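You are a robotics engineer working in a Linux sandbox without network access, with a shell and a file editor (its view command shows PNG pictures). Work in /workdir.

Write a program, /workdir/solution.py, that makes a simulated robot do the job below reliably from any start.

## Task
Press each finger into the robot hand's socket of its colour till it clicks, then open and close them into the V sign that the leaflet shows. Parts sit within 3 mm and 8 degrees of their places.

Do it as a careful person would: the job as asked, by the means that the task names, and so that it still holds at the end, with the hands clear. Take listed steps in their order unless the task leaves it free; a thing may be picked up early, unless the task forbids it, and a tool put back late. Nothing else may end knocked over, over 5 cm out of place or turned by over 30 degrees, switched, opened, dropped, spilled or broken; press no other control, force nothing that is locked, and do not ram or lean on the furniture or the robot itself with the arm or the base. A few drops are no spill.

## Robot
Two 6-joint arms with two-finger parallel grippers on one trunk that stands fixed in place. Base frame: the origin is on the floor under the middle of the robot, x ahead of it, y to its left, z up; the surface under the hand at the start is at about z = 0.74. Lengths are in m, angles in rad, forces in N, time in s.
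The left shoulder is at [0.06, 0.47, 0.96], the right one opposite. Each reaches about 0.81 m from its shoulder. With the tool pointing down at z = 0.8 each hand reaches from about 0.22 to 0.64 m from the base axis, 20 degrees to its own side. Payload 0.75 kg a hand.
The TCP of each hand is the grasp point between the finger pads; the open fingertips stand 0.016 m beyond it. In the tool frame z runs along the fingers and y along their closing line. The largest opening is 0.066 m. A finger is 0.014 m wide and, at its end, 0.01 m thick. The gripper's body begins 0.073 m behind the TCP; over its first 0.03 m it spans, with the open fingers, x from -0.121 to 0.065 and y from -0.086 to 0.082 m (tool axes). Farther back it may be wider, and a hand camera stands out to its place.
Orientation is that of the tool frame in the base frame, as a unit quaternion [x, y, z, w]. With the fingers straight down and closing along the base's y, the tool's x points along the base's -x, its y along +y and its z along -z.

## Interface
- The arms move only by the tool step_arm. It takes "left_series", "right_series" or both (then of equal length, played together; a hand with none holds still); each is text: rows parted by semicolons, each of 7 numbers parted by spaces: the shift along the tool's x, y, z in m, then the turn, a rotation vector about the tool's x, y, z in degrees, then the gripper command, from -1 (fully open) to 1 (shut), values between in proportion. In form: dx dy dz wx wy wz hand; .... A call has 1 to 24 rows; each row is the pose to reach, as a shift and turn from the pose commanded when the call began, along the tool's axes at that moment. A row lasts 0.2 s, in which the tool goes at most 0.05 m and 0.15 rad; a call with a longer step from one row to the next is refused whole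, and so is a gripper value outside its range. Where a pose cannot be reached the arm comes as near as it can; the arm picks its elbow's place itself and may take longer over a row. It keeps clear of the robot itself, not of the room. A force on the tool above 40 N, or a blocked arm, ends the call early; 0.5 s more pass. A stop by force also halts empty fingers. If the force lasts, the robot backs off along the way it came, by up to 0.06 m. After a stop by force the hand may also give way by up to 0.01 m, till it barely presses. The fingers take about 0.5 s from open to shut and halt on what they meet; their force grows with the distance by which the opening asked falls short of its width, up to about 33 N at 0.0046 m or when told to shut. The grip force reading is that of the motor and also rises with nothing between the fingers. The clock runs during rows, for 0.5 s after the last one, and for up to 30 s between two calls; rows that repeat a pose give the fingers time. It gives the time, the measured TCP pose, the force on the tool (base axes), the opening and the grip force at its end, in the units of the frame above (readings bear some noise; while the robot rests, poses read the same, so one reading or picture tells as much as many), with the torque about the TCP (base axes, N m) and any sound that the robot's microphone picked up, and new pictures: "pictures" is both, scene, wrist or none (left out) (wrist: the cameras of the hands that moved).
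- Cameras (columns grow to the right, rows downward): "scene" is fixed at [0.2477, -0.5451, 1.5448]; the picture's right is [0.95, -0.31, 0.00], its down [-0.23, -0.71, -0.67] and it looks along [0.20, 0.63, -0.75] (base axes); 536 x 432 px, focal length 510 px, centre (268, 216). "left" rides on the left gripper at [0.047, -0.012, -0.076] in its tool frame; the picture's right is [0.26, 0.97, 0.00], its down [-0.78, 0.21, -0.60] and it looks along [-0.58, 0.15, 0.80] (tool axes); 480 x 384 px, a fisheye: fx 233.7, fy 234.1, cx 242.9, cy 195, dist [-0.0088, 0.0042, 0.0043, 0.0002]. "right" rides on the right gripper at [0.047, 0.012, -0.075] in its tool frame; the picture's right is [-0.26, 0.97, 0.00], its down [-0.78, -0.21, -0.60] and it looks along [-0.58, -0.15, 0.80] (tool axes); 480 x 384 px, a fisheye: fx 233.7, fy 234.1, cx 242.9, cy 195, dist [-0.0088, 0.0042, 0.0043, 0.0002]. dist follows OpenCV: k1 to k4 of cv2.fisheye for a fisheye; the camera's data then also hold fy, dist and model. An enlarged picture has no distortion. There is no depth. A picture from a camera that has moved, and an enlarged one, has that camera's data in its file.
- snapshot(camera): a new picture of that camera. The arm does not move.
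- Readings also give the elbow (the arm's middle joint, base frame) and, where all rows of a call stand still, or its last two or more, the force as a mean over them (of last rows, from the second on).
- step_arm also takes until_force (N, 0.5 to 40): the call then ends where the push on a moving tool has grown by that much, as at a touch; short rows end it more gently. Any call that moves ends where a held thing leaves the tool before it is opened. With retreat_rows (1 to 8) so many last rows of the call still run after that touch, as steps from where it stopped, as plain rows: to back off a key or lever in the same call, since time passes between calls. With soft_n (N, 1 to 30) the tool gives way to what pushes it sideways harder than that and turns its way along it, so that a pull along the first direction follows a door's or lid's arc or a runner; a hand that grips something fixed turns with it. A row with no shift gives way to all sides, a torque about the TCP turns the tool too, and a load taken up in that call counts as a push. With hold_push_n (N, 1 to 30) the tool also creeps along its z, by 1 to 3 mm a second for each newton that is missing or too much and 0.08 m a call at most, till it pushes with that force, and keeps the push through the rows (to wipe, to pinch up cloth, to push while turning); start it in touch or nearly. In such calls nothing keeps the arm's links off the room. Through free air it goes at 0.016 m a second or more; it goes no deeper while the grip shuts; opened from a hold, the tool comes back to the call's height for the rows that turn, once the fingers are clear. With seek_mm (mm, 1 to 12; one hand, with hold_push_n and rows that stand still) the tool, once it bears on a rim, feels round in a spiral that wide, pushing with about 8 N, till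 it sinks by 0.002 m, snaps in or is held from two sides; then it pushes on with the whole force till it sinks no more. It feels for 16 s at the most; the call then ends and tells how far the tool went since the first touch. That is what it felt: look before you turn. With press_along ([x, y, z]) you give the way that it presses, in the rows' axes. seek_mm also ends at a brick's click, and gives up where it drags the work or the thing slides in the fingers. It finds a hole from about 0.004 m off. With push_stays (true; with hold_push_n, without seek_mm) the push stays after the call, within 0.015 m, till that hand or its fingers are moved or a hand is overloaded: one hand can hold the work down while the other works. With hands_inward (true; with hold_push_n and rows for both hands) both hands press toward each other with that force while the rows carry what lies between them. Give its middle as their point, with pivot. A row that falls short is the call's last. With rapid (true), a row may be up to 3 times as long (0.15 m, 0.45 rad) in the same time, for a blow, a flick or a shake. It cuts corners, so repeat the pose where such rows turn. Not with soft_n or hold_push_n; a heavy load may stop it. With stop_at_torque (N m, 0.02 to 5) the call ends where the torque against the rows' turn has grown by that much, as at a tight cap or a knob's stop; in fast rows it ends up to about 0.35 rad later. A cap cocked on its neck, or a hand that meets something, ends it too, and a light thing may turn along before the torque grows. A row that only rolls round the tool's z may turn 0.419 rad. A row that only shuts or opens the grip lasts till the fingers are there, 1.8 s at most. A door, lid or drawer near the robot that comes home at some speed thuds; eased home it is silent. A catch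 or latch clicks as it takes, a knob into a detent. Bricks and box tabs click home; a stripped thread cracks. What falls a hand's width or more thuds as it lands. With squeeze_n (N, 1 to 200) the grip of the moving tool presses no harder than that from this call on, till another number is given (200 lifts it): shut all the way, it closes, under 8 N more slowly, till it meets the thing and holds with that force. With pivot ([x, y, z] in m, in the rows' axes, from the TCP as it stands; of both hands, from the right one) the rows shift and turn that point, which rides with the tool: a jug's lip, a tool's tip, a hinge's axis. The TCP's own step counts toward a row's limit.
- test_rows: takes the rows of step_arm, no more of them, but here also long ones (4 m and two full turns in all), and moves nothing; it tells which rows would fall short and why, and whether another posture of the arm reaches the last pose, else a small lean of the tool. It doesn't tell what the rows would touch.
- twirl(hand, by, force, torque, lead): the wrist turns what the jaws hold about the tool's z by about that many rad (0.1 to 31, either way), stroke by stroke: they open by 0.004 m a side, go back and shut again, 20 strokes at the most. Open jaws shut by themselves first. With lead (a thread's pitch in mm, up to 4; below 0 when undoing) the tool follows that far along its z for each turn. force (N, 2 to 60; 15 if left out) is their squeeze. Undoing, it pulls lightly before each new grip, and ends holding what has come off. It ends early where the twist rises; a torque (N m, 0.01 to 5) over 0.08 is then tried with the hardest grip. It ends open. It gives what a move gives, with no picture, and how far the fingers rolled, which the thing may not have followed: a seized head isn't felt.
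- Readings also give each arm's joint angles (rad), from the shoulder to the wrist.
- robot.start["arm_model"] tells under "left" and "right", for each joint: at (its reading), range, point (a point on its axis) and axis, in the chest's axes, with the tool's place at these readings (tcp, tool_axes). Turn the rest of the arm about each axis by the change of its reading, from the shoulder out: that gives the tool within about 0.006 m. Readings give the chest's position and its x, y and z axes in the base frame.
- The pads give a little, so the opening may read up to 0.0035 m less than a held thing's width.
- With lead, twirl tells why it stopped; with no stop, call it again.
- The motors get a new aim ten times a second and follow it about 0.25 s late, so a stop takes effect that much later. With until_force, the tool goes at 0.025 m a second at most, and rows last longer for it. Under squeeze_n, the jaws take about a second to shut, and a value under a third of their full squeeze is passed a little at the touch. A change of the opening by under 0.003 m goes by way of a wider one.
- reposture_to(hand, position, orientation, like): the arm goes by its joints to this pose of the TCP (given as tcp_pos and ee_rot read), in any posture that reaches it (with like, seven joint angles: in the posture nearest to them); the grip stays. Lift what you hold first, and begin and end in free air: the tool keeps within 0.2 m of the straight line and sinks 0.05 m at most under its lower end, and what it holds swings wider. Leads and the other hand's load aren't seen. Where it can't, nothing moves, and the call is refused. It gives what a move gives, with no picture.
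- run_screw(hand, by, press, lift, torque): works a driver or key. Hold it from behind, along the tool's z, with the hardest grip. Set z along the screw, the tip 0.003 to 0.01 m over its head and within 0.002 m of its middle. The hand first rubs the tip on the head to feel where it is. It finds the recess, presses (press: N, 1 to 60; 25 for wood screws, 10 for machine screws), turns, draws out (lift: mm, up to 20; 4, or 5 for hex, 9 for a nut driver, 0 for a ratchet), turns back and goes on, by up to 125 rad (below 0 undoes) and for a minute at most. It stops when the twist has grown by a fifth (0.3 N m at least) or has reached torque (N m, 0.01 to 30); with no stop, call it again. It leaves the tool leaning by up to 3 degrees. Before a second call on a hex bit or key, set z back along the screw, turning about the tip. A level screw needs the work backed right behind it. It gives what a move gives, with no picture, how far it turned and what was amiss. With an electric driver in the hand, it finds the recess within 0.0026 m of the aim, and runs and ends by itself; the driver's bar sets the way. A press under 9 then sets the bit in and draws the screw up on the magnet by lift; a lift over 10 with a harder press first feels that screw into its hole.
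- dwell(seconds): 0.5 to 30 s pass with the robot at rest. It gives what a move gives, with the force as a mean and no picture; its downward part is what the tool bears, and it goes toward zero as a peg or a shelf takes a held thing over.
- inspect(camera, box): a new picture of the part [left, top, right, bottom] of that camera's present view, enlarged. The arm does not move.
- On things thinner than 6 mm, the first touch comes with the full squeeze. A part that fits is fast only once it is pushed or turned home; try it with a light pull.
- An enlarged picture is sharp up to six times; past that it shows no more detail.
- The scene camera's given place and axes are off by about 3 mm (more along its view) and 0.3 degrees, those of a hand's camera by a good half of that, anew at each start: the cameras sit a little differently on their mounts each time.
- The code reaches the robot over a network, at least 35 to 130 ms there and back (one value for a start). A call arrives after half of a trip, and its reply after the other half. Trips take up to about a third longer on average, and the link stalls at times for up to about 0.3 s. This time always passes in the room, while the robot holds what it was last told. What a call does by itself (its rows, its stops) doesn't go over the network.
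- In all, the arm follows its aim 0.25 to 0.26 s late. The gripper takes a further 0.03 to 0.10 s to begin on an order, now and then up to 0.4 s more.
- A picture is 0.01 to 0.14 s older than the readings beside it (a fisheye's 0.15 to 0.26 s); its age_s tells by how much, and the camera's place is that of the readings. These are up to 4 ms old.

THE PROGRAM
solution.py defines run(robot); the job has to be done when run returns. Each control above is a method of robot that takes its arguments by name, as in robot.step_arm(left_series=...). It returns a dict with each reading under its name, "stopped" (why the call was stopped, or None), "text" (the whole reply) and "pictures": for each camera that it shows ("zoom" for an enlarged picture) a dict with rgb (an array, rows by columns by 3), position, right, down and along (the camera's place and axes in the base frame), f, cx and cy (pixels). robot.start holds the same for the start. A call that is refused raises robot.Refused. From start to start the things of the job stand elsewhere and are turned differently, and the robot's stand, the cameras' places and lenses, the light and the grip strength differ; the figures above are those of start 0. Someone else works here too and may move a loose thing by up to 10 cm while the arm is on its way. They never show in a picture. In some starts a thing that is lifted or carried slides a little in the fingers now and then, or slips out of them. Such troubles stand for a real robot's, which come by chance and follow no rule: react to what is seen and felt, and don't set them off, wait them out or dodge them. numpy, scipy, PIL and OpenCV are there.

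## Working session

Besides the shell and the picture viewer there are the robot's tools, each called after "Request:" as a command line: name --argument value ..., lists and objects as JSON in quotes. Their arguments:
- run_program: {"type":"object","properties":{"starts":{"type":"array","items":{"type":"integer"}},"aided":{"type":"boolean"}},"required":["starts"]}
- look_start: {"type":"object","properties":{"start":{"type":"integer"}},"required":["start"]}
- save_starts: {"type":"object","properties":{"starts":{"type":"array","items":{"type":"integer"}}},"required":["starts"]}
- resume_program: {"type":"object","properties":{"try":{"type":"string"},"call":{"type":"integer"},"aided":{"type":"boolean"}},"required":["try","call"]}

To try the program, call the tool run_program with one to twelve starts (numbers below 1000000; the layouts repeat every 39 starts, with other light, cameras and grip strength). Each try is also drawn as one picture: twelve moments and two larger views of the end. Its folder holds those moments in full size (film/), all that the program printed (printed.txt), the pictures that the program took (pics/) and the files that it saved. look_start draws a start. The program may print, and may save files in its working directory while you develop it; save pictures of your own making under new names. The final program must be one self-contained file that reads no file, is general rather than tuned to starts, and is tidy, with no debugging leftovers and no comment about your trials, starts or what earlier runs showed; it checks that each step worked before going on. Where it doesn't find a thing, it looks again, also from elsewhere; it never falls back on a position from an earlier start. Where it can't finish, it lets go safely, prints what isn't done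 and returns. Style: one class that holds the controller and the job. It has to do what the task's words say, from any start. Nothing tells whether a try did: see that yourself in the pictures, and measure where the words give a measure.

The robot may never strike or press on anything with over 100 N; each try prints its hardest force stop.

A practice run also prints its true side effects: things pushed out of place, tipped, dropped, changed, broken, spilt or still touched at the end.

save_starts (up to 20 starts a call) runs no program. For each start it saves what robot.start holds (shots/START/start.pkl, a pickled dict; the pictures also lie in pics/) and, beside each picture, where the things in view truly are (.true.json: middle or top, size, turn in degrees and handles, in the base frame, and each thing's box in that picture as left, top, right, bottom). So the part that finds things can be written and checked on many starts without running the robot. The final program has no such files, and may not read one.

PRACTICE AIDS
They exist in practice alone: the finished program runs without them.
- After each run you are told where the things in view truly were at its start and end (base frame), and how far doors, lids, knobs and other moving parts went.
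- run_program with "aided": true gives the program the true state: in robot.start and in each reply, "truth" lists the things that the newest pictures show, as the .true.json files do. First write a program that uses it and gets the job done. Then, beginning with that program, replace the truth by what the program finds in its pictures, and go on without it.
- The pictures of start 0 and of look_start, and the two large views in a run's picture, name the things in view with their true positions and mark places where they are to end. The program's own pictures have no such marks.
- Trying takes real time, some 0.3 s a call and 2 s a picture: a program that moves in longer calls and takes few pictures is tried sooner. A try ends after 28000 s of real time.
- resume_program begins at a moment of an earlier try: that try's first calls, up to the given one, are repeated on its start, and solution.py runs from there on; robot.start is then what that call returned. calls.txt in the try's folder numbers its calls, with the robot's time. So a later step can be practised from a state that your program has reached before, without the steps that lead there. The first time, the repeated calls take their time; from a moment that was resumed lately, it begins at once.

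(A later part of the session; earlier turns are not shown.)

```bash
cd /workdir; cat src/d_vision.py src/e_arm.py src/f_room.py
```

```text
# ---------------------------------------------------------------- matching shapes to pictures

GREY = np.ones(3) / 3
TINTS = {RED: (1, -0.5, -0.5), ORANGE: (1, -0.15, -0.85), YELLOW: (0.55, 0.45, -1), GREEN: (-0.65, 1, -0.35),
         BLUE: (-0.8, -0.2, 1)}
CHANNELS = np.array([TINTS.get(tone, GREY) for tone in range(9)], np.float32)


def camera_pose(picture):
    u, _, vt = np.linalg.svd(np.column_stack([picture["right"], picture["down"], picture["along"]]))
    T = shift(*picture["position"])
    T[:3, :3] = u @ vt
    return T


def project(picture, points):
    """Pixel positions of points given in the camera's frame."""
    flat, depth = points[..., :2], points[..., 2:]
    if picture.get("model") == "fisheye":
        angle = np.arctan2(np.linalg.norm(flat, axis=-1, keepdims=True), depth)
        ideal = unit(flat) * angle * np.polyval([*picture["dist"][::-1], 1], angle ** 2)
    else:
        ideal = flat / np.maximum(depth, 1e-4)
    return ideal * [picture["f"], picture.get("fy", picture["f"])] + [picture["cx"] - 0.5, picture["cy"] - 0.5]


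def first_hit(scene, rays, skip=None, grow=None):
    """Range and tone of the first solid that each unit ray from the camera meets. scene: (body, pose) pairs."""
    reach, tone = np.full(len(rays), np.inf), np.full(len(rays), UNKNOWN)
    for b, (thing, T) in enumerate(scene):
        eye, local = inv(T)[:3, 3], rays @ T[:3, :3]
        margin = grow[b] if grow else 0.0
        for i, s in enumerate(thing.solids):
            to = s.middle - eye
            near = to @ to - (local @ to) ** 2 < (s.radius + 2 * margin) ** 2
            if skip is not None:
                near &= (skip[0] != b) | (skip[1] != i)
            near = np.flatnonzero(near)
            rate = local[near] @ s.planes[:, :3].T
            t = (margin - s.planes[:, :3] @ eye - s.planes[:, 3]) / np.where(np.abs(rate) < 1e-9, 1e-9, rate)
            enter = np.where(rate < 0, t, -np.inf).max(1, initial=-np.inf)
            leave = np.where(rate >= 0, t, np.inf).min(1, initial=np.inf)
            hit = (enter < leave) & (leave > 0) & (enter < reach[near])
            reach[near[hit]], tone[near[hit]] = enter[hit], s.tone
    return reach, tone


def visible_edges(picture, scene, blockers=(), most=900):
    """Samples of the scene's edges that the picture should show, each with the contrast to expect across it."""
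    rows = []
    for b, (thing, T) in enumerate(scene):
        view = unit(inv(T)[:3, 3] - thing.point)
        f1, f2 = (thing.n1 * view).sum(1), (thing.n2 * view).sum(1)
        rim = (f1 * f2 < 0) & ~thing.drawn
        crease = thing.sharp & ~thing.drawn & (np.minimum(f1, f2) > 0.15) & ((thing.n1 * thing.n2).sum(1) < 0.8)
        i = np.flatnonzero(rim | crease | thing.drawn & (f1 > 0.2))
        outward = np.where(thing.drawn[i, None], thing.n2[i], thing.n1[i] + thing.n2[i])
        rows.append(np.c_[thing.point[i], carry(T, thing.point[i]), thing.direction[i] @ T[:3, :3].T,
                          outward @ T[:3, :3].T, thing.length[i], np.full(len(i), b), thing.owner[i], thing.inside[i],
                          thing.outside[i], rim[i], crease[i]])
    t = np.vstack(rows)
    pixel = project(picture, t[:, 3:6])
    height, width = picture["rgb"].shape[:2]
    keep = np.flatnonzero((t[:, 5] > 0.01) & (pixel > 3).all(1) & (pixel < [width - 4, height - 4]).all(1))
    keep = keep[::max(1, len(keep) // (2 * most))]
    t, pixel = t[keep], pixel[keep]
    point, link, owner = t[:, 3:6], t[:, 13].astype(int), t[:, 14].astype(int)
    inside, outside, rim, crease = t[:, 15].astype(int), t[:, 16].astype(int), t[:, 17] > 0, t[:, 18] > 0
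    ray, distance = unit(point), np.linalg.norm(point, axis=1)
    across = unit(np.cross(ray, t[:, 6:9]))
    across *= np.where((across * t[:, 9:12]).sum(1) < 0, -1, 1)[:, None]
    step = np.maximum(0.4 * MM, distance / picture["f"])[:, None]
    beyond, tone = first_hit(scene, unit(point + step * across), (link, owner))
    within, _ = first_hit(scene, unit(point - step * across), (link, owner))
    seen = within > distance - 1.0 * MM
    outside = np.where(rim, tone, np.where(crease, inside, outside))
    seen &= ~(rim & (outside == inside) & ((beyond < distance + 3 * MM) | (inside != WHITE)))
    if blockers:
        screen, _ = first_hit(blockers, ray, grow=[1.0 * MM] * len(blockers))
        seen &= screen > distance - 1.5 * MM
        outside = np.where(rim & (screen < beyond), BLACK, outside)
        seen &= (inside != BLACK) | ~np.isfinite(screen)
    tangent = project(picture, point + 0.1 * MM * t[:, 6:9]) - pixel
    normal = unit(tangent[:, ::-1] * [1, -1])
    normal *= np.where((normal * (project(picture, point + 0.1 * MM * across) - pixel)).sum(1) < 0, -1, 1)[:, None]

    tinted_in, tinted_out = np.isin(inside, list(TINTS)), np.isin(outside, list(TINTS))
    channel = np.where(tinted_in, inside, np.where(tinted_out, outside, WHITE))
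    rise = np.select([tinted_in, tinted_out, inside == outside, np.isin(inside, (BLACK, SHADE)), outside == BLACK],
                     [-1, 1, 0, 1, -1], 0)
    trust = np.select([tinted_in | tinted_out, rise != 0, outside == UNKNOWN], [2.0, 1.0, 0.6], 0.4)
    weight = trust * t[:, 12] * np.linalg.norm(tangent, axis=1) / (0.1 * MM)
    i = np.flatnonzero(seen & (weight > 0))
    return SimpleNamespace(local=t[i, :3], link=link[i], pixel=pixel[i], normal=normal[i], channel=channel[i],
                           rise=rise[i], weight=weight[i])


def gradients(picture, blur):
    """Gradient of each tone's channel; a clear step gives about 1 or more."""
    cache = picture.setdefault("gradients", {})
    if blur not in cache:
        rgb = cv2.GaussianBlur(picture["rgb"].astype(np.float32), (0, 0), blur)
        level = 0.5 * cv2.dilate(rgb.max(2), np.ones((7, 7))) + 0.25 * np.percentile(rgb, 95) + 5
        gain = (16 * np.hypot(blur, 0.8) / level)[..., None]
        cache[blur] = [cv2.Sobel(rgb, cv2.CV_32F, dx, 1 - dx, scale=1 / 8) @ CHANNELS.T * gain for dx in (1, 0)]
    return cache[blur]


def contrast(gx, gy, nx, ny, rise):
    """How well a gradient shows an edge with this normal; rise is the sign to expect, or 0 for either."""
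    over, askew = gx * nx + gy * ny, np.abs(gx * ny - gy * nx)
    return np.maximum(np.where(rise == 0, np.abs(over), over * rise) - 0.7 * askew, 0)


def nearest_edges(picture, edges, span):
    """How far along its normal each sample finds its edge, and how sure that is."""
    steps = np.linspace(-span, span, 2 * int(min(2 * span, 14)) + 1)
    at = edges.pixel[:, None] + steps[:, None] * edges.normal[:, None]
    u, v = np.clip(at, 0, np.array(picture["rgb"].shape[1::-1]) - 1.001).transpose(2, 0, 1)
    i, j, channel = v.astype(int), u.astype(int), edges.channel[:, None]
    a, b = v - i, u - j
    gx, gy = [(g[i, j, channel] * (1 - b) + g[i, j + 1, channel] * b) * (1 - a)
              + (g[i + 1, j, channel] * (1 - b) + g[i + 1, j + 1, channel] * b) * a
              for g in gradients(picture, 0.7 if span < 6 else 1.5)]
    value = contrast(gx, gy, edges.normal[:, :1], edges.normal[:, 1:], edges.rise[:, None])
    left, mid, right = value[:, :-2], value[:, 1:-1], value[:, 2:]
    strength = mid / (mid + 0.6) * (mid > left) * (mid >= right)
    i, k = np.arange(len(mid)), np.argmax(strength * np.exp(-0.8 * (steps[1:-1] / span) ** 2), 1)
    fine = 0.5 * (right - left)[i, k] / np.maximum((2 * mid - left - right)[i, k], 1e-6)
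    return steps[k + 1] + np.clip(fine, -0.5, 0.5) * (steps[1] - steps[0]), strength[i, k]


def linearised(view, edges, x):
    """Pixel positions of the edge samples at parameters x, and their derivatives."""
    def pixels(parameters):
        poses = np.array([T for _, T in view.build(parameters)])[edges.link]
        return project(view.picture, np.einsum("nij,nj->ni", poses[:, :3, :3], edges.local) + poses[:, :3, 3])

    at = pixels(x)
    return at, np.stack([pixels(x + d) - at for d in 1e-3 * np.eye(len(x))], 2) * 1e3


def guesses(view, count, stride=3):
    """The likeliest parameters, by trying many turns of the shapes at every slide across the picture."""
    chance, size = np.random.default_rng(0), view.size
    edges = visible_edges(view.picture, view.build(np.zeros(size)), view.blockers(np.zeros(size)))
    if len(edges.weight) < 10:
        return []
    total = np.cumsum(edges.weight)
    some = np.searchsorted(total, np.linspace(0, total[-1], 242)[1:-1])
    edges = SimpleNamespace(**{key: value[some] for key, value in vars(edges).items()})
    at, J = linearised(view, edges, np.zeros(size))
    mean = J.mean(0)
    slide_to_x = mean.T @ np.linalg.inv(mean @ mean.T + 1e-6 * np.eye(2))
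    reach = int(np.clip(2.8 * np.linalg.norm(mean, 2), 2 * stride, 100) / stride)
    slides = stride * (np.moveaxis(np.indices((2 * reach + 1,) * 2)[::-1], 0, 2) - reach)

    direction = np.round(np.arctan2(edges.normal[:, 1], edges.normal[:, 0]) / (np.pi / 8)).astype(int)
    kinds, kind = np.unique(np.c_[edges.channel, edges.rise, direction], axis=0, return_inverse=True)
    gx, gy = [g[::stride, ::stride] for g in gradients(view.picture, 0.75 * stride)]
    maps = np.array([contrast(gx[..., c], gy[..., c], np.cos(d * np.pi / 8), np.sin(d * np.pi / 8), r) for c, r, d in kinds])
    maps = np.pad(maps / (maps + 0.6), [(0, 0), (2 * reach,) * 2, (2 * reach,) * 2], constant_values=0.1).astype(np.float32)
    windows = np.lib.stride_tricks.sliding_window_view(maps, slides.shape[:2], (1, 2))

    def tried(x):
        x = x - slide_to_x @ mean @ x
        u, v = np.clip(np.round((at + J @ x) / stride).astype(int) + reach, 0, np.array(windows.shape[2:0:-1]) - 1).T
        slid = x + slides @ slide_to_x.T
        score = windows[kind.ravel(), v, u].mean(0) * np.exp(-0.01 * (slid ** 2).sum(2))
        return score.max(), slid.reshape(-1, size)[score.argmax()]

    trials = [tried(x) for x in chance.normal(0, 1, (250, size)) * np.linspace(0, 1.5, 250)[:, None] ** 0.3]
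    for jitter in (0.5, 0.25):
        trials = sorted(trials, key=lambda trial: -trial[0])[:12]
        trials += [tried(x + chance.normal(0, jitter, size)) for _, x in trials for _ in range(10)]
    found = []
    for _, x in sorted(trials, key=lambda trial: -trial[0]):
        if len(found) < count and all(np.linalg.norm(J @ (x - other), axis=1).mean() > 2 * stride for other in found):
            found.append(x)
    return found


def refine(views, x):
    """Moves the parameters till the shapes' edges lie on the pictures'. Tells how much of each body's edges was found."""
    for stage, reach in enumerate((9, 9, 6, 6, 4, 3, 2.5, 2.5)):
        if stage in (0, 2, 5):
            samples = [visible_edges(view.picture, view.build(x), view.blockers(x)) for view in views]
        rows = []
        for view, edges in zip(views, samples):
            edges.pixel, J = linearised(view, edges, x)
            rows.append((np.einsum("nij,ni->nj", J, edges.normal), *nearest_edges(view.picture, edges, reach), edges.weight, edges.link))
        J, gap, strength, weight, link = map(np.concatenate, zip(*rows))
        move = np.zeros(len(x))
        for _ in range(4):
            w = weight * strength / 8 / (1 + ((gap - J @ move) / (0.3 * reach)) ** 2) ** 2
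            H = J.T * w @ J + np.eye(len(x))
            move = np.linalg.solve(H, J.T @ (w * gap) - (stage >= 5) * x / (1 + x ** 2 / 4))
        x = x + move
    found = weight * ((np.abs(gap - J @ move) < 1.2) & (strength > 0.25))
    share = found.sum() / (weight.sum() + 10)
    return SimpleNamespace(x=x, error=np.sqrt(np.diag(np.linalg.inv(H))), share=share, link=link, weight=weight, found=found,
                           score=np.sqrt(share * found.sum()) * np.exp(-0.01 * x @ x))


def fit(views, search):
    """Fits the views' common parameters, each of which is expected within about 1 of 0.

    A view has a picture, build(parameters) and blockers(parameters), which give (body, pose in the camera's
    frame) pairs: of what is to be matched, and of what may hide it.
    """
    starts = [np.zeros(views[0].size)] + [x for view in views if search for x in guesses(view, 4 // len(views))]
    return max((refine(views, x) for x in starts), key=lambda result: result.score)


def camera_mount(picture, tool, opening):
    """A wrist camera's true pose in its tool's frame, from where it shows the jaws."""
    def mount(x):
        return shift(*1.7 * MM * x) @ inv(tool) @ camera_pose(picture)

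    tip = body(JAW_TIP)
    view = SimpleNamespace(picture=picture, build=lambda x: jaws(inv(mount(x)), opening, tip), blockers=lambda x: [], size=3)
    return mount(fit([view], True).x)


def in_view(lens, camera, points, blockers, depth=0.0):
    """Which points a camera at this pose has in its picture, at most a depth behind the blockers' surfaces."""
    points, blockers = carry(inv(camera), points), [(thing, inv(camera) @ T) for thing, T in blockers]
    pixel = project(lens, points)
    inside = ((pixel > 15) & (pixel < np.array(lens["rgb"].shape[1::-1]) - 15)).all(1)
    return inside & (first_hit(blockers, unit(points))[0] > np.linalg.norm(points, axis=1) - depth)


def sweep(picture, camera, things, places, count):
    """The likeliest poses of (body, pose) pairs near these places: where the picture has all their tones, and table round them."""
    chance, view = np.random.default_rng(0), inv(camera)
    rgb = np.pad(cv2.GaussianBlur(picture["rgb"].astype(np.float32), (0, 0), 0.8), [(1, 1), (1, 1), (0, 0)])
    hue, purity, value = cv2.split(cv2.cvtColor(rgb, cv2.COLOR_RGB2HSV))
    tints = np.array([RED, ORANGE, YELLOW, GREEN, BLUE, RED])[np.digitize(hue, (14, 37, 80, 180, 290))]
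    tints *= (purity > 0.45) & (value > 0.25 * np.percentile(value, 90))
    cloud = chance.choice(np.vstack([carry(T, thing.point) for thing, T in things]), 400) + chance.normal(0, 8 * MM, (400, 3))
    slides = np.array(list(itertools.product(np.arange(-45, 46, 10), np.arange(-45, 46, 10), [0]))) * MM
    trials = []
    for place in places:
        rays = unit(carry(view @ place, cloud))
        reach, tone = first_hit([(thing, view @ place @ T) for thing, T in things], rays)
        reach = np.where(np.isfinite(reach), reach, (camera[2, 3] - TABLE) / np.maximum(-rays @ camera[2, :3], 0.1))
        pixels = project(picture, (rays * reach[:, None] + (slides @ camera[:3, :3])[:, None]).astype(np.float32))
        u, v = np.clip(pixels + 1.5, 0, np.array(value.shape[::-1]) - 1).astype(int).transpose(2, 0, 1)
        level = value[v, u] / (np.percentile(value[v, u][:, tone == UNKNOWN], 60, axis=1, keepdims=True) + 1)
        seen = np.select([tints[v, u] > 0, level == 0, level < 0.5, level > 1.08], [tints[v, u], SHADE, BLACK, WHITE], UNKNOWN)
        member = np.eye(9)[tone]
        weight = member.sum(0) ** 0.3
        match = np.log(0.1 + (seen == tone) @ member / (member.sum(0) + 1)) @ weight / weight.sum()
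        trials.append((match.max(), shift(*slides[match.argmax()]) @ place))
    found = []
    for _, T in sorted(trials, key=lambda trial: -trial[0]):
        if len(found) < count and all(np.any(np.array(apart(T, other)) > (0.04, 0.4)) for other in found):
            found.append(T)
    return found

# ---------------------------------------------------------------- arm kinematics

def arm_geometry(model, chest):
    """Link lengths, joint senses and ranges of a waist-shoulder-elbow arm with a three-axis wrist."""
    real = [0, 1, 3, 4, 5, 6]
    shoulder, elbow, wrist = np.array(model["point"])[[1, 3, 5]]
    sense = np.sign(model["axis"][0][2])
    upper = np.linalg.norm(elbow - shoulder)
    return SimpleNamespace(real=real, shoulder=shoulder + chest, upper=upper, fore=np.linalg.norm(wrist - elbow),
                           tool=np.linalg.norm(model["tcp"] - wrist), sense=np.array([sense, 1, 1, sense, 1, sense]),
                           crook=np.arccos((elbow - shoulder)[2] / upper) - model["at"][1],
                           limits=np.array(model["range"])[real])


def links(arm, joints):
    """Poses of shoulder, elbow, wrist (before its roll) and tool."""
    q = joints * arm.sense
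    shoulder = pose(Z * q[0], arm.shoulder) @ pose(Y * (q[1] + arm.crook))
    elbow = shoulder @ pose(Y * (q[2] - arm.crook), Z * arm.upper)
    wrist = elbow @ pose(Z * q[3], Z * arm.fore) @ pose(Y * q[4])
    return shoulder, elbow, wrist, wrist @ pose(Z * q[5], Z * arm.tool)


def posture(arm, T):
    """Joint angles, elbow up and wrist bent forward, that put the tool at T (one pose or an array of them)."""
    wrist = T[..., :3, 3] - arm.tool * T[..., :3, 2] - arm.shoulder
    span = np.linalg.norm(wrist, axis=-1)
    bend = np.arccos(np.clip((span ** 2 - arm.upper ** 2 - arm.fore ** 2) / (2 * arm.upper * arm.fore), -1, 1))
    lean = np.arccos(wrist[..., 2] / span) - np.arctan2(arm.fore * np.sin(bend), arm.upper + arm.fore * np.cos(bend))
    waist = np.arctan2(wrist[..., 1], wrist[..., 0])
    cw, sw, cp, sp = np.cos(waist), np.sin(waist), np.cos(lean + bend), np.sin(lean + bend)
    x, y, z = np.moveaxis(T[..., :3, :3], (-2, -1), (0, 1))
    R = np.array([cp * (cw * x + sw * y) - sp * z, cw * y - sw * x, sp * (cw * x + sw * y) + cp * z])
    return arm.sense * np.stack([waist, lean - arm.crook, bend + arm.crook, np.arctan2(R[1, 2], R[0, 2]),
                                 np.arccos(np.clip(R[2, 2], -1, 1)), np.arctan2(R[2, 1], -R[2, 0])], -1)


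def strain(arm, joints, spare=0.12):
    """A cost that grows toward the joints' limits, straight joints and the folded elbow, and is infinite close to them."""
    lowest = np.maximum(arm.limits[:, 0], [-np.inf, -np.inf, arm.crook + 0.2, -np.inf, 0.2, -np.inf])
    highest = np.minimum(arm.limits[:, 1], [np.inf, np.inf, 2.75, np.inf, np.inf, np.inf])
    slack = np.minimum(joints - lowest, highest - joints) - spare
    return np.where(slack.min(-1) > 0, 2 * np.exp(-np.abs(slack) / 0.2).sum(-1), np.inf)


def dead_band(arm, joints):
    """How far each joint's aim can lie below and above its angle before it moves; the shoulder's takes in the sag."""
    wrist = links(arm, joints)[2][:3, 3] - arm.shoulder
    return -0.001 * np.array([2, 7 + 72 * np.hypot(*wrist[:2]), 11, 1, 4, 1.5]), 0.001 * np.array([2, 0, 1, 1, 1.5, 1.5])


def best_way(stops, crowding):
    """Joint angles, one for each row, that lead from the first stop to the second by way of any others; or None.

    A leg costs its rows and their crowding(joints), which is worked out only for legs that promise the best way.
    """
    def leg(a, b):
        return np.linspace(stops[a], stops[b], int(rows[a, b]) + 2)[1:]

    change = np.abs(stops[:, None] - stops)
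    rows = np.maximum(change @ (0.55, 0.55, 0.42, 0.15, 0.22, 0.06) / 0.04, change.sum(2) / 0.13)
    cost, known = 1 + 1.6 * rows, set()
    for _ in range(1500):
        previous, way = dijkstra(cost, indices=1, return_predecessors=True)[1], [0]
        while way[-1] > 1 or len(way) == 1:
            way.append(previous[way[-1]])
        if way[-1] < 0:
            break
        legs = list(zip(way, way[1:]))
        if known.issuperset(legs):
            return np.vstack([leg(a, b) for a, b in legs])
        for a, b in set(legs) - known:
            total = 1 + rows[a, b]
            for joints in leg(a, b):
                total += crowding(joints) if np.isfinite(total) else 0
            cost[a, b] = cost[b, a] = total
            known.update({(a, b), (b, a)})
    return None


# ---------------------------------------------------------------- keeping clear
# A box is a 4 x 4 array: its pose above, and in the last row its half sizes and the gap to keep round it.

def boxes(*spans, gap=0.0):
    """Boxes from spans (x0, x1, y0, y1, z0, z1) in mm."""
    spans = np.array(spans, float).reshape(-1, 3, 2) * MM
    out = np.tile(np.eye(4), (len(spans), 1, 1))
    out[:, :3, 3], out[:, 3, :3], out[:, 3, 3] = spans.mean(2), np.abs(np.diff(spans)[..., 0]) / 2, gap * MM
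    return out


def moved(T, group, gap=0.0):
    out = group.copy()
    out[:, :3] = T[:3, :3] @ group[:, :3]
    out[:, :3, 3] += T[:3, 3]
    out[:, 3, 3] += gap * MM
    return out


def clearance(A, B, enough=0.04):
    """The least spare distance between two groups of boxes, by separating axes; at most enough."""
    reach = [np.linalg.norm(group[:, 3, :3], axis=1) + group[:, 3, 3] for group in (A, B)]
    offset = B[None, :, :3, 3] - A[:, None, :3, 3]
    i, j = np.nonzero((offset ** 2).sum(2) < (reach[0][:, None] + reach[1] + enough) ** 2)
    if not len(i):
        return enough
    a, b, back = A[i, 3, :3], B[j, 3, :3], A[i, :3, :3].transpose(0, 2, 1)
    R, t = back @ B[j, :3, :3], back @ offset[i, j, :, None]
    size, m, n = np.abs(R), [1, 2, 0], [2, 0, 1]
    faces_a = np.abs(t[..., 0]) - a - (size * b[:, None]).sum(2)
    faces_b = np.abs((t * R).sum(1)) - b - (size * a[..., None]).sum(1)
    edges = (np.abs(t[:, n] * R[:, m] - t[:, m] * R[:, n]) - a[:, m, None] * size[:, n] - a[:, n, None] * size[:, m]
             - b[:, None, m] * size[:, :, n] - b[:, None, n] * size[:, :, m])
    edges = np.where(size < 0.999, edges / np.sqrt(np.maximum(1 - R ** 2, 1e-6)), -np.inf)
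    gaps = np.c_[faces_a, faces_b, edges.reshape(-1, 9)].max(1) - A[i, 3, 3] - B[j, 3, 3]
    return min(gaps.min(), enough)


def unpierced(poses, group, points):
    """Indices of the poses at which a group of unturned boxes has none of the points in it: a quick first test."""
    axes = poses[:, :3, :3].transpose(2, 0, 1)
    local = (axes @ points.T - (axes * poses[:, :3, 3]).sum(2, keepdims=True)).astype(np.float32)
    free = np.ones(len(poses), bool)
    for box in group.astype(np.float32):
        x, y, z = [np.abs(local[k] - box[k, 3]) < box[3, k] + box[3, 3] for k in range(3)]
        free &= ~(x & y & z).any(1)
    return np.flatnonzero(free)


HAND_BOXES = boxes((-50, 50, -13, 13, -60, 0), (-42, 42, -17, 17, -98, -60), (51, 77, -37, -11, -78, -62),
                   (20, 76, -36, 8, -85, -78), (-34, 34, -34, 34, -140, -98), (-76, 76, -68, 68, -156, -140))
HOLDER_BOXES = boxes((-115, 115, -17, 33, -36, 0))
WRIST_BOXES = boxes((-21, 21, -86, 86, -98, -73), (-32, 32, -86, 86, -106, -96), (28, 65, -24, 24, -100, -73),
                    (-121, -68, -28, 28, -130, -76), (-70, 28, -24, 24, -130, -104), (-38, 38, -38, 38, -220, -130), gap=3)
JAW_BOXES = boxes(*[(-half, half, 0, thick, back, front) for front, back, half, thick in (
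    (16, 11, 7.5, 10), (11, 5, 9.5, 10.5), (5, -2, 12, 12), (-2, -9, 14.5, 14), (-9, -17, 17.5, 16), (-17, -26, 20.5, 19.5),
    (-26, -38, 25, 24), (-38, -73, 28, 27))])


def jaw_boxes(opening):
    return np.concatenate([moved(T, JAW_BOXES) for _, T in jaws(np.eye(4), opening)])


@functools.cache
def gripper_boxes(opening):
    return np.concatenate([jaw_boxes(opening), WRIST_BOXES])


def arm_boxes(arm, joints, carried):
    """The arm's links, with boxes that ride on its tool."""
    shoulder, elbow, _, tool = links(arm, joints)
    return np.concatenate([moved(tool, carried), moved(shoulder, LINK_BOXES), moved(elbow, LINK_BOXES)])


def as_body(group):
    corners = np.array(list(itertools.product((-1, 1), repeat=3)))
    return body(*[solid(carry(box, corners * box[3, :3]) / MM, BLACK, spacing=500) for box in group])


LINK_BOXES = boxes((-38, 38, -38, 38, -20, 320), gap=10)
WRIST, LINK = as_body(WRIST_BOXES), as_body(LINK_BOXES)


def finger_boxes(name, T, bends):
    """One group of boxes for the base and one for each segment."""
    shape = FINGERS[name]
    groups = [np.concatenate([boxes((-8, 8, -8.9, 8.9, 0, 8.7), (-5.8, 5.8, -4.5, 4.5, -14, 0)),
                              moved(shape.hinge, boxes((-9.2, 9.2, -8.2, 8.2, -9, 7)))])]
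    groups += [boxes((-9.2, 9.2, -8.2, 8.2, 9, length / MM + 7)) for length in shape.lengths[:-1]]
    groups.append(boxes((-8.8, 8.8, -8.3, 8.3, 9, shape.lengths[-1] / MM - 3)))
    return [moved(S, group) for S, group in zip(segments(name, T, bends), groups)]
```

```bash
cd /workdir; cat src/g_grips.py src/m_job.py src/p_plan.py
```

```text
# ---------------------------------------------------------------- ways to hold and to push a finger

SHUT, HELD, OPEN, AJAR, WIDE = 0.0, 15 * MM, 29 * MM, 48 * MM, 66 * MM
BITE = inv(JAW_MIDDLE) @ shift(z=-8 * MM)
DOWN = spin(Y, 180)
CLOSED, SLACK, LIMIT = 86.5, 5, 8
SIGN = {"red": (0, 0), "yellow": (0, 0), "blue": (CLOSED, CLOSED), "green": (CLOSED, CLOSED), "orange": (CLOSED,)}


def backed(T, *distances):
    """Tool poses drawn back along the tool by these distances in mm."""
    return [T @ shift(z=-d * MM) for d in distances]


@functools.cache
def grips(name, bends):
    """The tool poses, in a finger's frame, at which the jaws can close on it."""
    shape, parts = FINGERS[name], segments(name, np.eye(4), bends)
    last = len(shape.lengths)
    spots = [("knuckle", 0, shape.hinge, X, 0.0), ("collar", 0, shift(z=7 * MM), Y, 1.0)]
    for axis in (X, Y):
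        spots.append(("end", last, parts[last] @ shift(z=shape.lengths[-1] - 9 * MM), axis, 0.6 + 0.2 * axis[1]))
        spots.append(("shaft", 1, parts[1] @ shift(z=21 * MM), axis, 0.6 + 0.2 * axis[1]))
    if last > 1:
        spots.append(("knuckle", 1, parts[1] @ shift(z=shape.lengths[0]), X, 0.3))
    else:
        spots.append(("top", 1, parts[1] @ shift(z=shape.lengths[0] - 6 * MM) @ spin(X, 5), X, 1.2))
    own, found = np.concatenate(finger_boxes(name, np.eye(4), bends)), []
    for (kind, part, spot, axis, cost), tilt in itertools.product(spots, range(0, 360, 10)):
        for flip in (0, 180):
            T = spot @ spin(axis, tilt) @ spin(Z, flip + 90 * axis[0]) @ DOWN @ BITE
            if clearance(moved(T, gripper_boxes(19.5 * MM)), own, MM) > 0.1 * MM and all(
                    clearance(moved(B, gripper_boxes(OPEN)), own, 3 * MM) > 2 * MM for B in backed(T, 15, 35)):
                found.append(SimpleNamespace(T=T, tilt=tilt, kind=kind, part=part, sideways=axis[0] > 0, cost=cost + np.linalg.norm(spot[:3, 3]) / 0.05))
    return found


def palm_grips(bare):
    """The tool poses, in the hand's frame, at which the jaws can hold its palm: from the side or, while it is bare, from above."""
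    spots = [(-33, -52, tilt, 3) for tilt in range(-100, -30, 10)] + [(2, -18, tilt, 0) for tilt in range(-60, 61, 10) if bare]
    return [SimpleNamespace(T=shift(x * MM, 0, z * MM) @ spin(Y, tilt) @ spin(Z, flip) @ DOWN @ BITE, above=not cost,
                            cost=cost + abs(tilt) / 40) for x, z, tilt, cost in spots for flip in (0, 180)]


def squeeze_between(A, B):
    """A cost for how close two grippers come when one takes a finger over from the other; infinite if too close."""
    if A[:3, 2] @ B[:3, 2] > 0.75 or np.linalg.norm(A[:3, 3] - B[:3, 3]) < 20 * MM:
        return np.inf
    gap = 15 * MM
    for a, b in [(0, 0), (0, 25), (25, 0), (0, 60), (60, 0)]:
        gap = clearance(moved(*backed(A, a), gripper_boxes(OPEN)), moved(*backed(B, b), gripper_boxes(OPEN)), gap)
        if gap < 5 * MM:
            return np.inf
    return 12 * MM / gap - 0.8


def tool_turns(tilts, sides, rolls):
    """Tool orientations that lean from straight down by these angles, to so many sides and with so many rolls."""
    return np.array([spin(Z, side) @ spin(Y, tilt) @ spin(Z, roll - side) @ DOWN for tilt in tilts
                     for side in range(0, 360, 360 // sides if tilt else 360) for roll in range(0, 360, 360 // rolls)])


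MEETINGS = (np.array([shift(*at) for at in itertools.product(
    (0.33, 0.38, 0.43), (-0.12, -0.06, 0, 0.06, 0.12), (0.92, 0.98, 1.04, 1.1))])[:, None]
    @ tool_turns((0, 25, 50, 75), 12, 12)).reshape(-1, 4, 4)
WATCH_TURNS = tool_turns((0, 15, 30, 45, 60), 12, 18)
PUSH_TURNS = tool_turns((0, 10, 20, 32, 45, 60, 75), 18, 18)


@functools.cache
def pinch_holds(sideways, lag):
    """Tool poses round a segment with the jaws on its sides or on its front and back, each with this lag and a cost."""
    rows = [(spin(X if sideways else Y, tilt) @ spin(Z, flip + 90 * sideways) @ spin(X, lean) @ DOWN @ BITE @ shift(aside * MM, 0, -MM),
             lag, (lean / 12) ** 2 + lag / 2 + abs(aside) / 8)
            for tilt, flip, lean, aside in itertools.product(range(0, 360, 10), (0, 180), (0, -10, 10, -20, 20), (0, -4, 4))]
    return [np.array(column) for column in zip(*rows)]


def pinches(name, bends, goal, part):
    """A family of strokes that hold the far end of a segment and take the hinges to the goal.

    at(angles) gives the tool's pose for each stroke in the hand's frame. With one hinge to move, the segment may
    turn between jaws that hold its sides; else the tool turns with it.
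    """
    def end(angles):
        return segments(name, shape.socket, angles)[part] @ shift(z=along)

    def at(angles):
        slip = np.tile(np.eye(4), (len(turns), 1, 1))
        slip[:, :3, :3] = Rotation.from_euler("x", lag * sum((bends - angles)[:part]), True).as_matrix()
        return end(angles) @ slip @ turns

    shape = FINGERS[name]
    last = part == len(shape.lengths)
    along = shape.lengths[part - 1] - 12 * MM * last
    holds = [(True, lag) for lag in ((0.55, 0.8, 1) if part == 1 else (0,))] + [(False, 0)] * last
    turns, lag, cost = map(np.concatenate, zip(*[pinch_holds(*hold) for hold in holds]))
    from_above = (end(bends) @ turns)[:, 2, 2] < 0.2
    turns, lag, cost = turns[from_above], lag[from_above], cost[from_above]
    return SimpleNamespace(at=at, goal=goal, part=part, away=None, opening=np.full(len(turns), OPEN), firm=lag == 0,
                           levers=along * DEG * (np.arange(len(bends)) == part - 1),
                           cost=cost + np.arccos(-at(bends)[:, 2, 2]) / 3)


def pushes(name, bends, goal, part, short):
    """A family of strokes that push a segment, short mm from its far end, with the shut jaws or with one open jaw."""
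    shape, sense = FINGERS[name], np.sign(sum((goal - bends)[:part]))
    tips = np.array([[[x, y, z] for y in ys for x, z in ((7, 16), (-7, 16), (10, 8), (-10, 8))]
                     for ys in ((-10, 10), (33, 43), (-43, -33))]) * MM + JAW_MIDDLE[:3, 3]

    def face(angles):
        return segments(name, shape.socket, angles)[part] @ shift(0, sense * 8.3 * MM, shape.lengths[part - 1] - short * MM)

    turns = PUSH_TURNS[PUSH_TURNS[:, :3, 2] @ face(goal)[:3, 1] * sense < 0.2]
    turn, tip, aside = [index.ravel() for index in np.meshgrid(np.arange(len(turns)), np.arange(3), (0, -5, 5))]
    turns, corners = turns[turn], np.einsum("nij,nkj->nki", turns[turn, :3, :3], tips[tip])

    def at(angles):
        surface, T = face(angles), turns.copy()
        normal = sense * surface[:3, 1]
        height = corners @ normal
        lowest = height.min(1, keepdims=True)
        share = np.exp((lowest - height) / (1.5 * MM))
        touch = np.einsum("nk,nki->ni", share / share.sum(1, keepdims=True), corners)
        T[:, :3, 3] = (surface[:3, 3] + np.outer(aside * MM, surface[:3, 0]) - touch
                       + (touch @ normal - lowest[:, 0])[:, None] * normal)
        return T

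    return SimpleNamespace(at=at, goal=goal, part=part, away=lambda angles: sense * face(angles)[:3, 1],
                           opening=np.where(tip, WIDE, SHUT), firm=np.zeros(len(tip), bool),
                           levers=DEG * np.array([max(sum(shape.lengths[k:part]) - short * MM, 0) for k in range(len(bends))]),
                           cost=np.abs(aside) / 10 + np.arccos(-turns[:, 2, 2]) + 0.2 * (tip > 0) + short / 30)


def stand_off(family, angles):
    """The tool poses that lead away from a stroke's touch: just clear of the finger, then farther back."""
    T = family.at(angles)
    if family.away:
        T = shift(*8 * MM * family.away(angles)) @ T
    return backed(T, 0, 24)


def strokes(name, bends):
    """Families of strokes that take a seated finger nearer to the sign; those that leave more to do cost more.

    Between straight neighbours there is no room for the jaws, so a tip is curled and uncurled with the finger
    leaning half forward.
    """
    def offer(kind, part, goal, cost, *details):
        families.append(kind(name, bends, np.array(goal, float), part, *details))
        families[-1].cost += cost

    families, goal, base, tip = [], SIGN[name], bends[0], bends[-1]
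    if len(bends) == 1:
        for short in 12, 22, 32:
            offer(pushes, 1, goal, 0, short)
        offer(pinches, 1, goal, 1)
    elif goal[1] == CLOSED and abs(tip - CLOSED) < (LIMIT if base > 62 else SLACK - 1):
        offer(pushes, 1, (CLOSED, tip), 0, 3)
        offer(pinches, 1, (CLOSED, tip), 1)
    elif goal[1] == CLOSED and base < 25:
        for lean, cost in (70, 0), (50, 0.5):
            offer(pushes, *((2, (lean, tip), cost, 10) if tip < 45 else (1, (lean, tip), cost, 3)))
    elif goal[1] == CLOSED:
        for lean, curl in itertools.product((30, 40, 50), [CLOSED + 1] + [tip + step for step in (45, 25) if tip + step < 75]):
            offer(pinches, 2, (lean, curl), (CLOSED + 1 - curl) / 20)
        offer(pinches, 1, (45 if base > 62 else 80, tip), 6)
    elif tip < 20:
        for short in 10, 20:
            offer(pushes, 2, goal, 0, short)
        if base > 35:
            offer(pinches, 2, (max(base - 30, 30), 3), 3)
            offer(pinches, 1, (max(base - 40, 30), tip), 3)
    elif base > 65:
        for lean, cost in (45, 0), (55, 0.6):
            offer(pinches, 1, (lean, tip), cost)
    else:
        for lean, curl in itertools.product((40, 50, 60, 70, 85), [8] + [tip - step for step in (45, 25) if tip - step > 12]):
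            offer(pinches, 2, (lean, curl), (curl - 8) / 20 + max(lean - 50, 0) / 15)
    return families


# ---------------------------------------------------------------- the job

PASS, HOPELESS = 2.0, 24.0
ROOMY = 18 * MM
FOUND, SURE, CLEAR = 0.45, 0.6, 0.7
SLIPPED, GRIPPED = ((1.5, 6, 1.5), (3, 1, 3), (3, 1)), ((0.7, 1.5, 0.7), (0.8, 0.5, 0.8), (2, 0.5))
SEATED = (0, 0, 5)
ORDERS = [("blue", "yellow", "green", "red", "orange"), ("blue", "yellow", "green", "orange", "red"),
          ("orange", "blue", "yellow", "green", "red")]
CURLED = ("blue", "yellow")
SIDES = ("left", "right")
OTHER = {"left": "right", "right": "left"}
PARKED = {"left": shift(0.3, 0.45, 1.1) @ DOWN, "right": shift(0.3, -0.45, 1.1) @ DOWN}
LOOKOUTS = [shift(*at) @ spin(Y, -tilt) @ DOWN for *at, tilt in (
    (0.35, 0.12, 1.1, 12), (0.4, 0.09, 1.08, 28), (0.3, 0.22, 1.1, 0), (0.3, 0.06, 1.08, 5))]
STANDS = {"hand": SimpleNamespace(body=HAND, boxes=HAND_BOXES, height=156 * MM),
          "holder": SimpleNamespace(body=HOLDER, boxes=HOLDER_BOXES, height=36 * MM)}
BELIEF = {"left": slice(0, 6), "right": slice(6, 12), "hand": slice(12, 15), "holder": slice(15, 18)}


class Setback(Exception):
    """A step did not work out."""


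class NoWay(Setback):
    """A step can't be made with things standing as they do."""


def cheapest(options, judge, count=1, leeway=0.0):
    """The count options with the least total of their own cost and judge(option), or within a leeway of the least."""
    found = []
    for option in sorted(options, key=lambda o: o.cost):
        if not np.isfinite(option.cost) or len(found) >= count and option.cost + leeway > found[count - 1].total:
            break
        option.total = option.cost + judge(option)
        if np.isfinite(option.total):
            found = sorted(found + [option], key=lambda o: o.total)
    return found[:count]


class Job:
    def __init__(self, robot):
        self.robot, self.now = robot, robot.start
        self.arms = {side: arm_geometry(self.now["arm_model"][side], np.array(self.now["chest position"])) for side in SIDES}
        self.lead = {side: np.zeros(6) for side in SIDES}
        self.opening = {side: WIDE for side in SIDES}
        self.frames = {name: np.eye(4) for name in ("table", *SIDES)}
        self.fingers = {name: SimpleNamespace(on="holder", T=shape.slot @ spin(X, 3 * (name in CURLED)),
                                              bends=np.full(len(shape.lengths), 85.0 * (name in CURLED))) for name, shape in FINGERS.items()}
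        self.room = moved(shift(z=TABLE), boxes((-300, 900, -900, 900, -100, 102), (220, 900, -900, 900, 0, 220)))
        self.belief = np.zeros(18)
        self.doubt = np.diag([0.8, 0.8, 0.8, 3, 2, 4] * 2 + [1] * 6) ** 2 * DEG ** 2
        self.believe("hand", shift(0.45, 0.15), 100, 180)
        self.believe("holder", shift(0.45, -0.15), 100, 180)
        self.lenses = self.now["pictures"]
        self.mounts = {side: camera_mount(self.lenses[side], self.reading(side), self.now[side + "_grip_width"]) for side in SIDES}
        self.heard, self.clicked, self.ground, self.shunned = [], set(), [], []
        self.way_home, self.busy = np.eye(4), SIDES[0]
        self.chance = np.random.default_rng(0)

    # ------------------------------------------------------------ what is where

    def reading(self, side):
        return pose(Rotation.from_quat(self.now[side + "_ee_rot"]).as_rotvec(), self.now[side + "_tcp_pos"])

    def joints(self, side):
        """An arm's joint angles: those of its motors and the errors learned so far."""
        return posture(self.arms[side], self.reading(side)) + self.belief[BELIEF[side]]

    def tool(self, side):
        return links(self.arms[side], self.joints(side))[-1]

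    def upright(self, name, belief):
        x, y, turn = belief[BELIEF[name]]
        return pose(Z * turn, (x, y, TABLE + STANDS[name].height))

    def believe(self, name, T, millimetres, degrees):
        """Takes a stand's place afresh, with how far that may be off."""
        part = BELIEF[name]
        self.belief[part] = *T[:2, 3], heading(T) * DEG
        self.doubt[part], self.doubt[:, part] = 0, 0
        self.doubt[part, part] = np.diag([millimetres * MM, millimetres * MM, degrees * DEG]) ** 2
        self.frames[name] = self.upright(name, self.belief)

    def learn(self, side, name, focus):
        """A Kalman step on the arm's joint errors and a stand's place, from where the arm's camera has just seen it."""
        def surprise(belief):
            expected = inv(links(arm, motors + belief[BELIEF[side]])[-1]) @ self.upright(name, belief)
            return np.r_[carry(seen, point) - carry(expected, point), turn_of(seen @ inv(expected))]

        arm, motors = self.arms[side], posture(self.arms[side], self.reading(side))
        seen, point = inv(self.tool(side)) @ self.frames[name], carry(inv(self.frames[name]), focus)
        part, belief, noise = BELIEF[name], self.belief, np.diag([2.5 * MM] * 3 + [0.8 * DEG] * 3) ** 2
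        self.doubt[part, part] += np.diag([0.7 * MM, 0.7 * MM, 0.3 * DEG]) ** 2
        for _ in range(4):
            H = np.array([surprise(belief) - surprise(belief + d) for d in 1e-5 * np.eye(18)]).T * 1e5
            news, weigh = surprise(belief) + H @ (belief - self.belief), np.linalg.inv(H @ self.doubt @ H.T + noise)
            if news @ weigh @ news > 25:
                self.doubt[part, part] += np.diag([10 * MM, 10 * MM, 4 * DEG]) ** 2
            else:
                belief = self.belief + self.doubt @ H.T @ weigh @ news
        if belief is not self.belief:
            self.belief, self.doubt = belief, self.doubt - self.doubt @ H.T @ weigh @ H @ self.doubt
        self.level()
        self.frames[name] = self.tool(side) @ seen

    def frame(self, name):
        """The pose of a stand, the table or an arm's tool, as the latest look has corrected it."""
        return self.frames[name] @ self.tool(name) if name in SIDES else self.frames[name]

    def place_of(self, name):
        return self.frame(self.fingers[name].on) @ self.fingers[name].T

    def fence_in(self):
        """Keeps the arms off the robot's base, the table, what lies beside the work and the leaflets behind it."""
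        corners = np.array(list(itertools.product((-1, 1), (-1, 1), (0,))))
        self.ground += [carry(self.frames["hand"], corners * [0.07, 0.062, 0]),
                        carry(self.frames["holder"], corners * [0.115, 0.025, 0] + [0, 0.008, 0])]
        xy = np.vstack(self.ground) / MM
        right, left = xy[:, 1].min() - 70, max(xy[:, 1].max() + 70, 130)
        leaflet = moved(shift(xy[:, 0].max() * MM + 0.01, 0, TABLE) @ spin(Y, 17), boxes((0, 300, -900, 900, 0, 300)))
        self.room = np.concatenate([leaflet, moved(shift(z=TABLE), boxes(
            (-300, 185, -900, 900, 0, 102), (230, 900, left, 900, 0, 80), (230, 900, -900, right, 0, 90),
            (0, 900, -900, 900, -100, 0)))])

    def level(self):
        """Drops the corrections of the latest looks, which hold only near the pose that they were taken from."""
        self.frames.update({name: self.upright(name, self.belief) for name in STANDS})
        self.frames.update({side: np.eye(4) for side in SIDES})

    def load(self, side):
        """The finger that an arm holds, or None."""
        return next((name for name, f in self.fingers.items() if f.on == side), None)

    def carried(self, side):
        """Boxes of a gripper and the finger that it holds, in its tool's frame."""
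        name = self.load(side)
        load = finger_boxes(name, self.fingers[name].T, self.fingers[name].bends) if name else []
        return np.concatenate([gripper_boxes(HELD if load else self.opening[side]), *load])

    def arm_room(self, side, gap):
        return moved(self.frames[side], arm_boxes(self.arms[side], self.joints(side), self.carried(side)), gap)

    def obstacles(self, without=None, near=(), gap=8):
        """Boxes of all that stands on the table. Things get a gap in mm, unless a camera has them near."""
        groups = [self.room] + [moved(self.frames[name], stand.boxes, gap * (name not in near)) for name, stand in STANDS.items()]
        for name, f in self.fingers.items():
            if name != without and f.on not in SIDES:
                groups.append(moved(self.frame(f.on), np.concatenate(finger_boxes(name, f.T, f.bends)), gap * (f.on not in near)))
        return np.concatenate(groups)

    # ------------------------------------------------------------ planning

    def effort(self, side, poses):
        """The arm's strain over runs of tool poses (... x steps x 4 x 4), and more near postures that brought trouble."""
        joints = posture(self.arms[side], np.asarray(poses))
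        jumps = np.abs(np.diff(joints, axis=-2)).max((-1, -2), initial=0) > 1.2
        cost = strain(self.arms[side], joints) + sum(
            3 * np.exp(-((joints - shunned) ** 2).sum(-1) / 0.35 ** 2) for arm, shunned in self.shunned if arm == side)
        return np.where(jumps, np.inf, cost.max(-1))

    def tightness(self, side, stages, obstacles):
        """A cost for how close the arm comes to obstacles in stages of (tool pose, boxes on the tool)."""
        arm, gap = self.arms[side], 20 * MM
        for T, carried in stages:
            gap = clearance(arm_boxes(arm, posture(arm, T), carried), obstacles, gap)
            if gap < 1.5 * MM:
                return np.inf
        return 6 * MM / gap - 0.3

    def blindness(self, side, T, opening, points, focus):
        """A cost for how little of these points, and most of those near the focus, an arm's camera would see."""
        mount, weight = self.mounts[side], 1 / (1 + ((points - focus) ** 2).sum(1) / 0.05 ** 2)
        seen = weight @ in_view(self.lenses[side], T @ mount, points, jaws(T, opening)) / weight.sum()
        return max(0.5 / seen - 0.8, 0) if seen > 0.15 else np.inf

    def vantage(self, side, points, blockers, preference, distance=0.18, gap=15):
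        """A tool pose in open space from which an arm's camera sees most of the points, or None.

        preference(rays) gives a cost for the directions in which it may look at them.
        """
        def judge(option):
            spare = clearance(arm_boxes(self.arms[side], posture(self.arms[side], option.T), self.carried(side)), obstacles)
            if spare < ROOMY:
                return np.inf
            seen = in_view(self.lenses[side], option.T @ self.mounts[side], points, blockers + jaws(option.T, WIDE), 11 * MM).mean()
            return 4 * (1 - seen) + 20 * (0.04 - spare) if seen > 0.5 else np.inf

        obstacles = np.concatenate([self.obstacles(gap=gap), self.arm_room(OTHER[side], 25)])
        sights = np.array([carry(self.mounts[side], (distance + more) * unit(Z - 0.2 * Y)) for more in (0, 0.06, 0.13)])
        poses = np.repeat(WATCH_TURNS[:, None], len(sights), 1)
        poses[..., :3, 3] = points.mean(0) - np.einsum("nij,kj->nki", WATCH_TURNS[:, :3, :3], sights)
        poses = poses.reshape(-1, 4, 4)
        rays = points.mean(0) - (poses @ self.mounts[side])[:, :3, 3]
        cost = self.effort(side, poses[:, None]) + np.linalg.norm(rays, axis=1) / 0.15 + preference(unit(rays))
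        best = cheapest([SimpleNamespace(T=T, cost=c) for T, c in zip(poses, cost)], judge, leeway=0.2)
        return best[0].T if best else None

    def rate(self, side, choices, stages, obstacles):
        """The grips with which an arm gets through stages(grip), a list of (tool pose, opening), best first."""
        options = [SimpleNamespace(side=side, grip=grip, stages=stages(grip)) for grip in choices]
        for option in options:
            option.cost = option.grip.cost / 2 + self.effort(side, [T for T, _ in option.stages])
        return cheapest(options, lambda o: self.tightness(side, [(T, gripper_boxes(w)) for T, w in o.stages], obstacles), 200)

    def picks(self, name, side, choices):
        """Ways to take a finger from where it is."""
        def stages(grip):
            T = self.place_of(name) @ grip.T
            return [*[(B, OPEN) for B in backed(T, 0, 26)], *[(shift(z=up) @ T, HELD) for up in (0, 0.026)]]

        return self.rate(side, choices, stages, self.obstacles(name, near=[self.fingers[name].on]))

    def places(self, name, side, choices):
        """Ways to set a finger into its socket."""
        def stages(grip):
            T = self.frames["hand"] @ FINGERS[name].socket @ grip.T
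            return [*[(B, OPEN) for B in backed(T, 0, 24)], *[(shift(z=up) @ T, HELD) for up in (0, 0.02, 0.04)]]

        options = self.rate(side, choices, stages, self.obstacles(name, near=["hand"]))
        points, seat = carry(self.frames["hand"], HAND.point[::25]), (self.frames["hand"] @ FINGERS[name].socket)[:3, 3]
        for option in options:
            option.total += 0.5 * (1 + option.stages[0][0][2, 2]) + self.blindness(side, *option.stages[-2], points, seat)
        return sorted((o for o in options if np.isfinite(o.total)), key=lambda o: o.total)

    def meeting(self, give, take):
        """Where a finger can pass from one arm's grip to the other's, or None."""
        def judge(option):
            A, B = [arm_boxes(self.arms[o.side], posture(self.arms[o.side], option.T @ o.grip.T), gripper_boxes(OPEN))
                    for o in (give, take)]
            if min(clearance(A[-2:], B), clearance(A, B[-2:])) < 0.02:
                return np.inf
            return sum(self.tightness(o.side, [(T, gripper_boxes(OPEN)) for T in backed(option.T @ o.grip.T, 0, 70)], obstacles)
                       for o in (give, take))

        obstacles, places = self.obstacles(gap=35), MEETINGS @ inv(take.grip.T)
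        cost = sum(self.effort(o.side, np.stack(backed(places @ o.grip.T, 0, 70), 1)) for o in (give, take))
        cost += np.linalg.norm(MEETINGS[:, :3, 3] - [0.38, 0, 0.98], axis=1) / 0.3
        best = cheapest([SimpleNamespace(T=places[i], cost=cost[i]) for i in np.argsort(cost)[:200]], judge)
        return best[0] if best else None

    def route(self, name, limit=np.inf):
        """The cheapest chain of grips that takes a finger into its socket, passing it from arm to arm as needed."""
        def judge(pair):
            cost = squeeze_between(pair.start.grip.T, pair.next.grip.T)
            pair.meeting = self.meeting(pair.start, pair.next) if np.isfinite(cost) else None
            return cost + max(pair.meeting.total - 1, 0) if pair.meeting else np.inf

        f = self.fingers[name]
        choices = grips(name, tuple(f.bends.round()))
        if f.on in SIDES:
            starts = [SimpleNamespace(side=f.on, grip=SimpleNamespace(T=inv(f.T), cost=0), total=0.0)]
        else:
            starts = [start for side in SIDES for start in self.picks(name, side, choices)]
        plans = [SimpleNamespace(start=start, next=None, total=start.total + place.total)
                 for start in starts for place in self.places(name, start.side, [start.grip])]
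        ends = []
        for passes in (1, 2, 3):
            limit = min([limit] + [plan.total for plan in plans])
            if limit < PASS * passes + 2 or not starts:
                break
            if passes == 1:
                ends = [place for side in SIDES for place in self.places(name, side, choices)]
            else:
                ends = [SimpleNamespace(side=side, grip=grip, total=grip.cost / 2 + PASS + best.total, next=best.end)
                        for side in SIDES for grip in choices if grip.tilt % 30 == 0
                        for best in cheapest([SimpleNamespace(end=end, cost=end.total) for end in ends if end.side != side],
                                             lambda o: squeeze_between(grip.T, o.end.grip.T))]
            pairs = [SimpleNamespace(start=start, next=end, cost=start.total + PASS + end.total)
                     for start in starts for end in ends if start.side != end.side]
            plans += cheapest([pair for pair in pairs if pair.cost < limit], judge)
        return min(plans, key=lambda plan: plan.total, default=None)

    def stroke_plan(self, name, limit=np.inf):
        """The best next stroke on a seated finger, with the arm to make it."""
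        hand, bends = self.frames["hand"], self.fingers[name].bends
        obstacles, points = self.obstacles(name, near=["hand"]), carry(hand, HAND.point[::25])
        others = np.vstack([carry(T, thing.point[::70]) for thing, T in self.shown(
            {"hand": hand}, {other: f for other, f in self.fingers.items() if f.on == "hand" and other != name})])

        def judge(option):
            family, poses = option.family, option.poses
            carried = gripper_boxes(option.opening)
            for k, (T, parts) in enumerate(zip(poses, family.parts)):
                touching = 1 < k < 6
                if clearance(moved(T, carried), np.concatenate(parts), 3 * MM) < (-3 if touching and family.away else 2) * MM:
                    return np.inf
                if touching and not family.away and clearance(
                        moved(T, gripper_boxes(HELD)), np.concatenate(parts[:family.part]), 3 * MM) < 1.5 * MM:
                    return np.inf
            cost = self.tightness(option.side, [(T, carried) for T in poses], obstacles)
            if np.isfinite(cost):
                cost += self.blindness(option.side, poses[0], option.opening, points, poses[2][:3, 3])
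                cost += self.blindness(option.side, poses[5], min(option.opening, WIDE if family.away else HELD), family.points, poses[5][:3, 3])
            return cost

        options = []
        for family in strokes(name, bends):
            path = np.linspace(bends, family.goal, 4)
            poses = hand @ np.stack([*stand_off(family, bends)[::-1], *map(family.at, path), *stand_off(family, family.goal)], 1)
            family.parts = [finger_boxes(name, hand @ FINGERS[name].socket, path[k]) for k in (0, 0, 0, 1, 2, 3, 3, 3)]
            family.points = np.vstack([carry(T, part.point[::20]) for part, T in zip(
                FINGERS[name].bodies, segments(name, hand @ FINGERS[name].socket, family.goal))][1:])
            for side in SIDES:
                cost = family.cost + self.effort(side, poses)
                for opening in set(family.opening):
                    able = np.flatnonzero((cost < limit) & (family.opening == opening))
                    for k in (5, 2):
                        able = able[unpierced(poses[able, k], gripper_boxes(opening), others)]
                    options += [SimpleNamespace(side=side, family=family, index=i, poses=poses[i], opening=opening, cost=cost[i])
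                                for i in able]
        return next(iter(cheapest(options, judge, leeway=0.8)), None)
```

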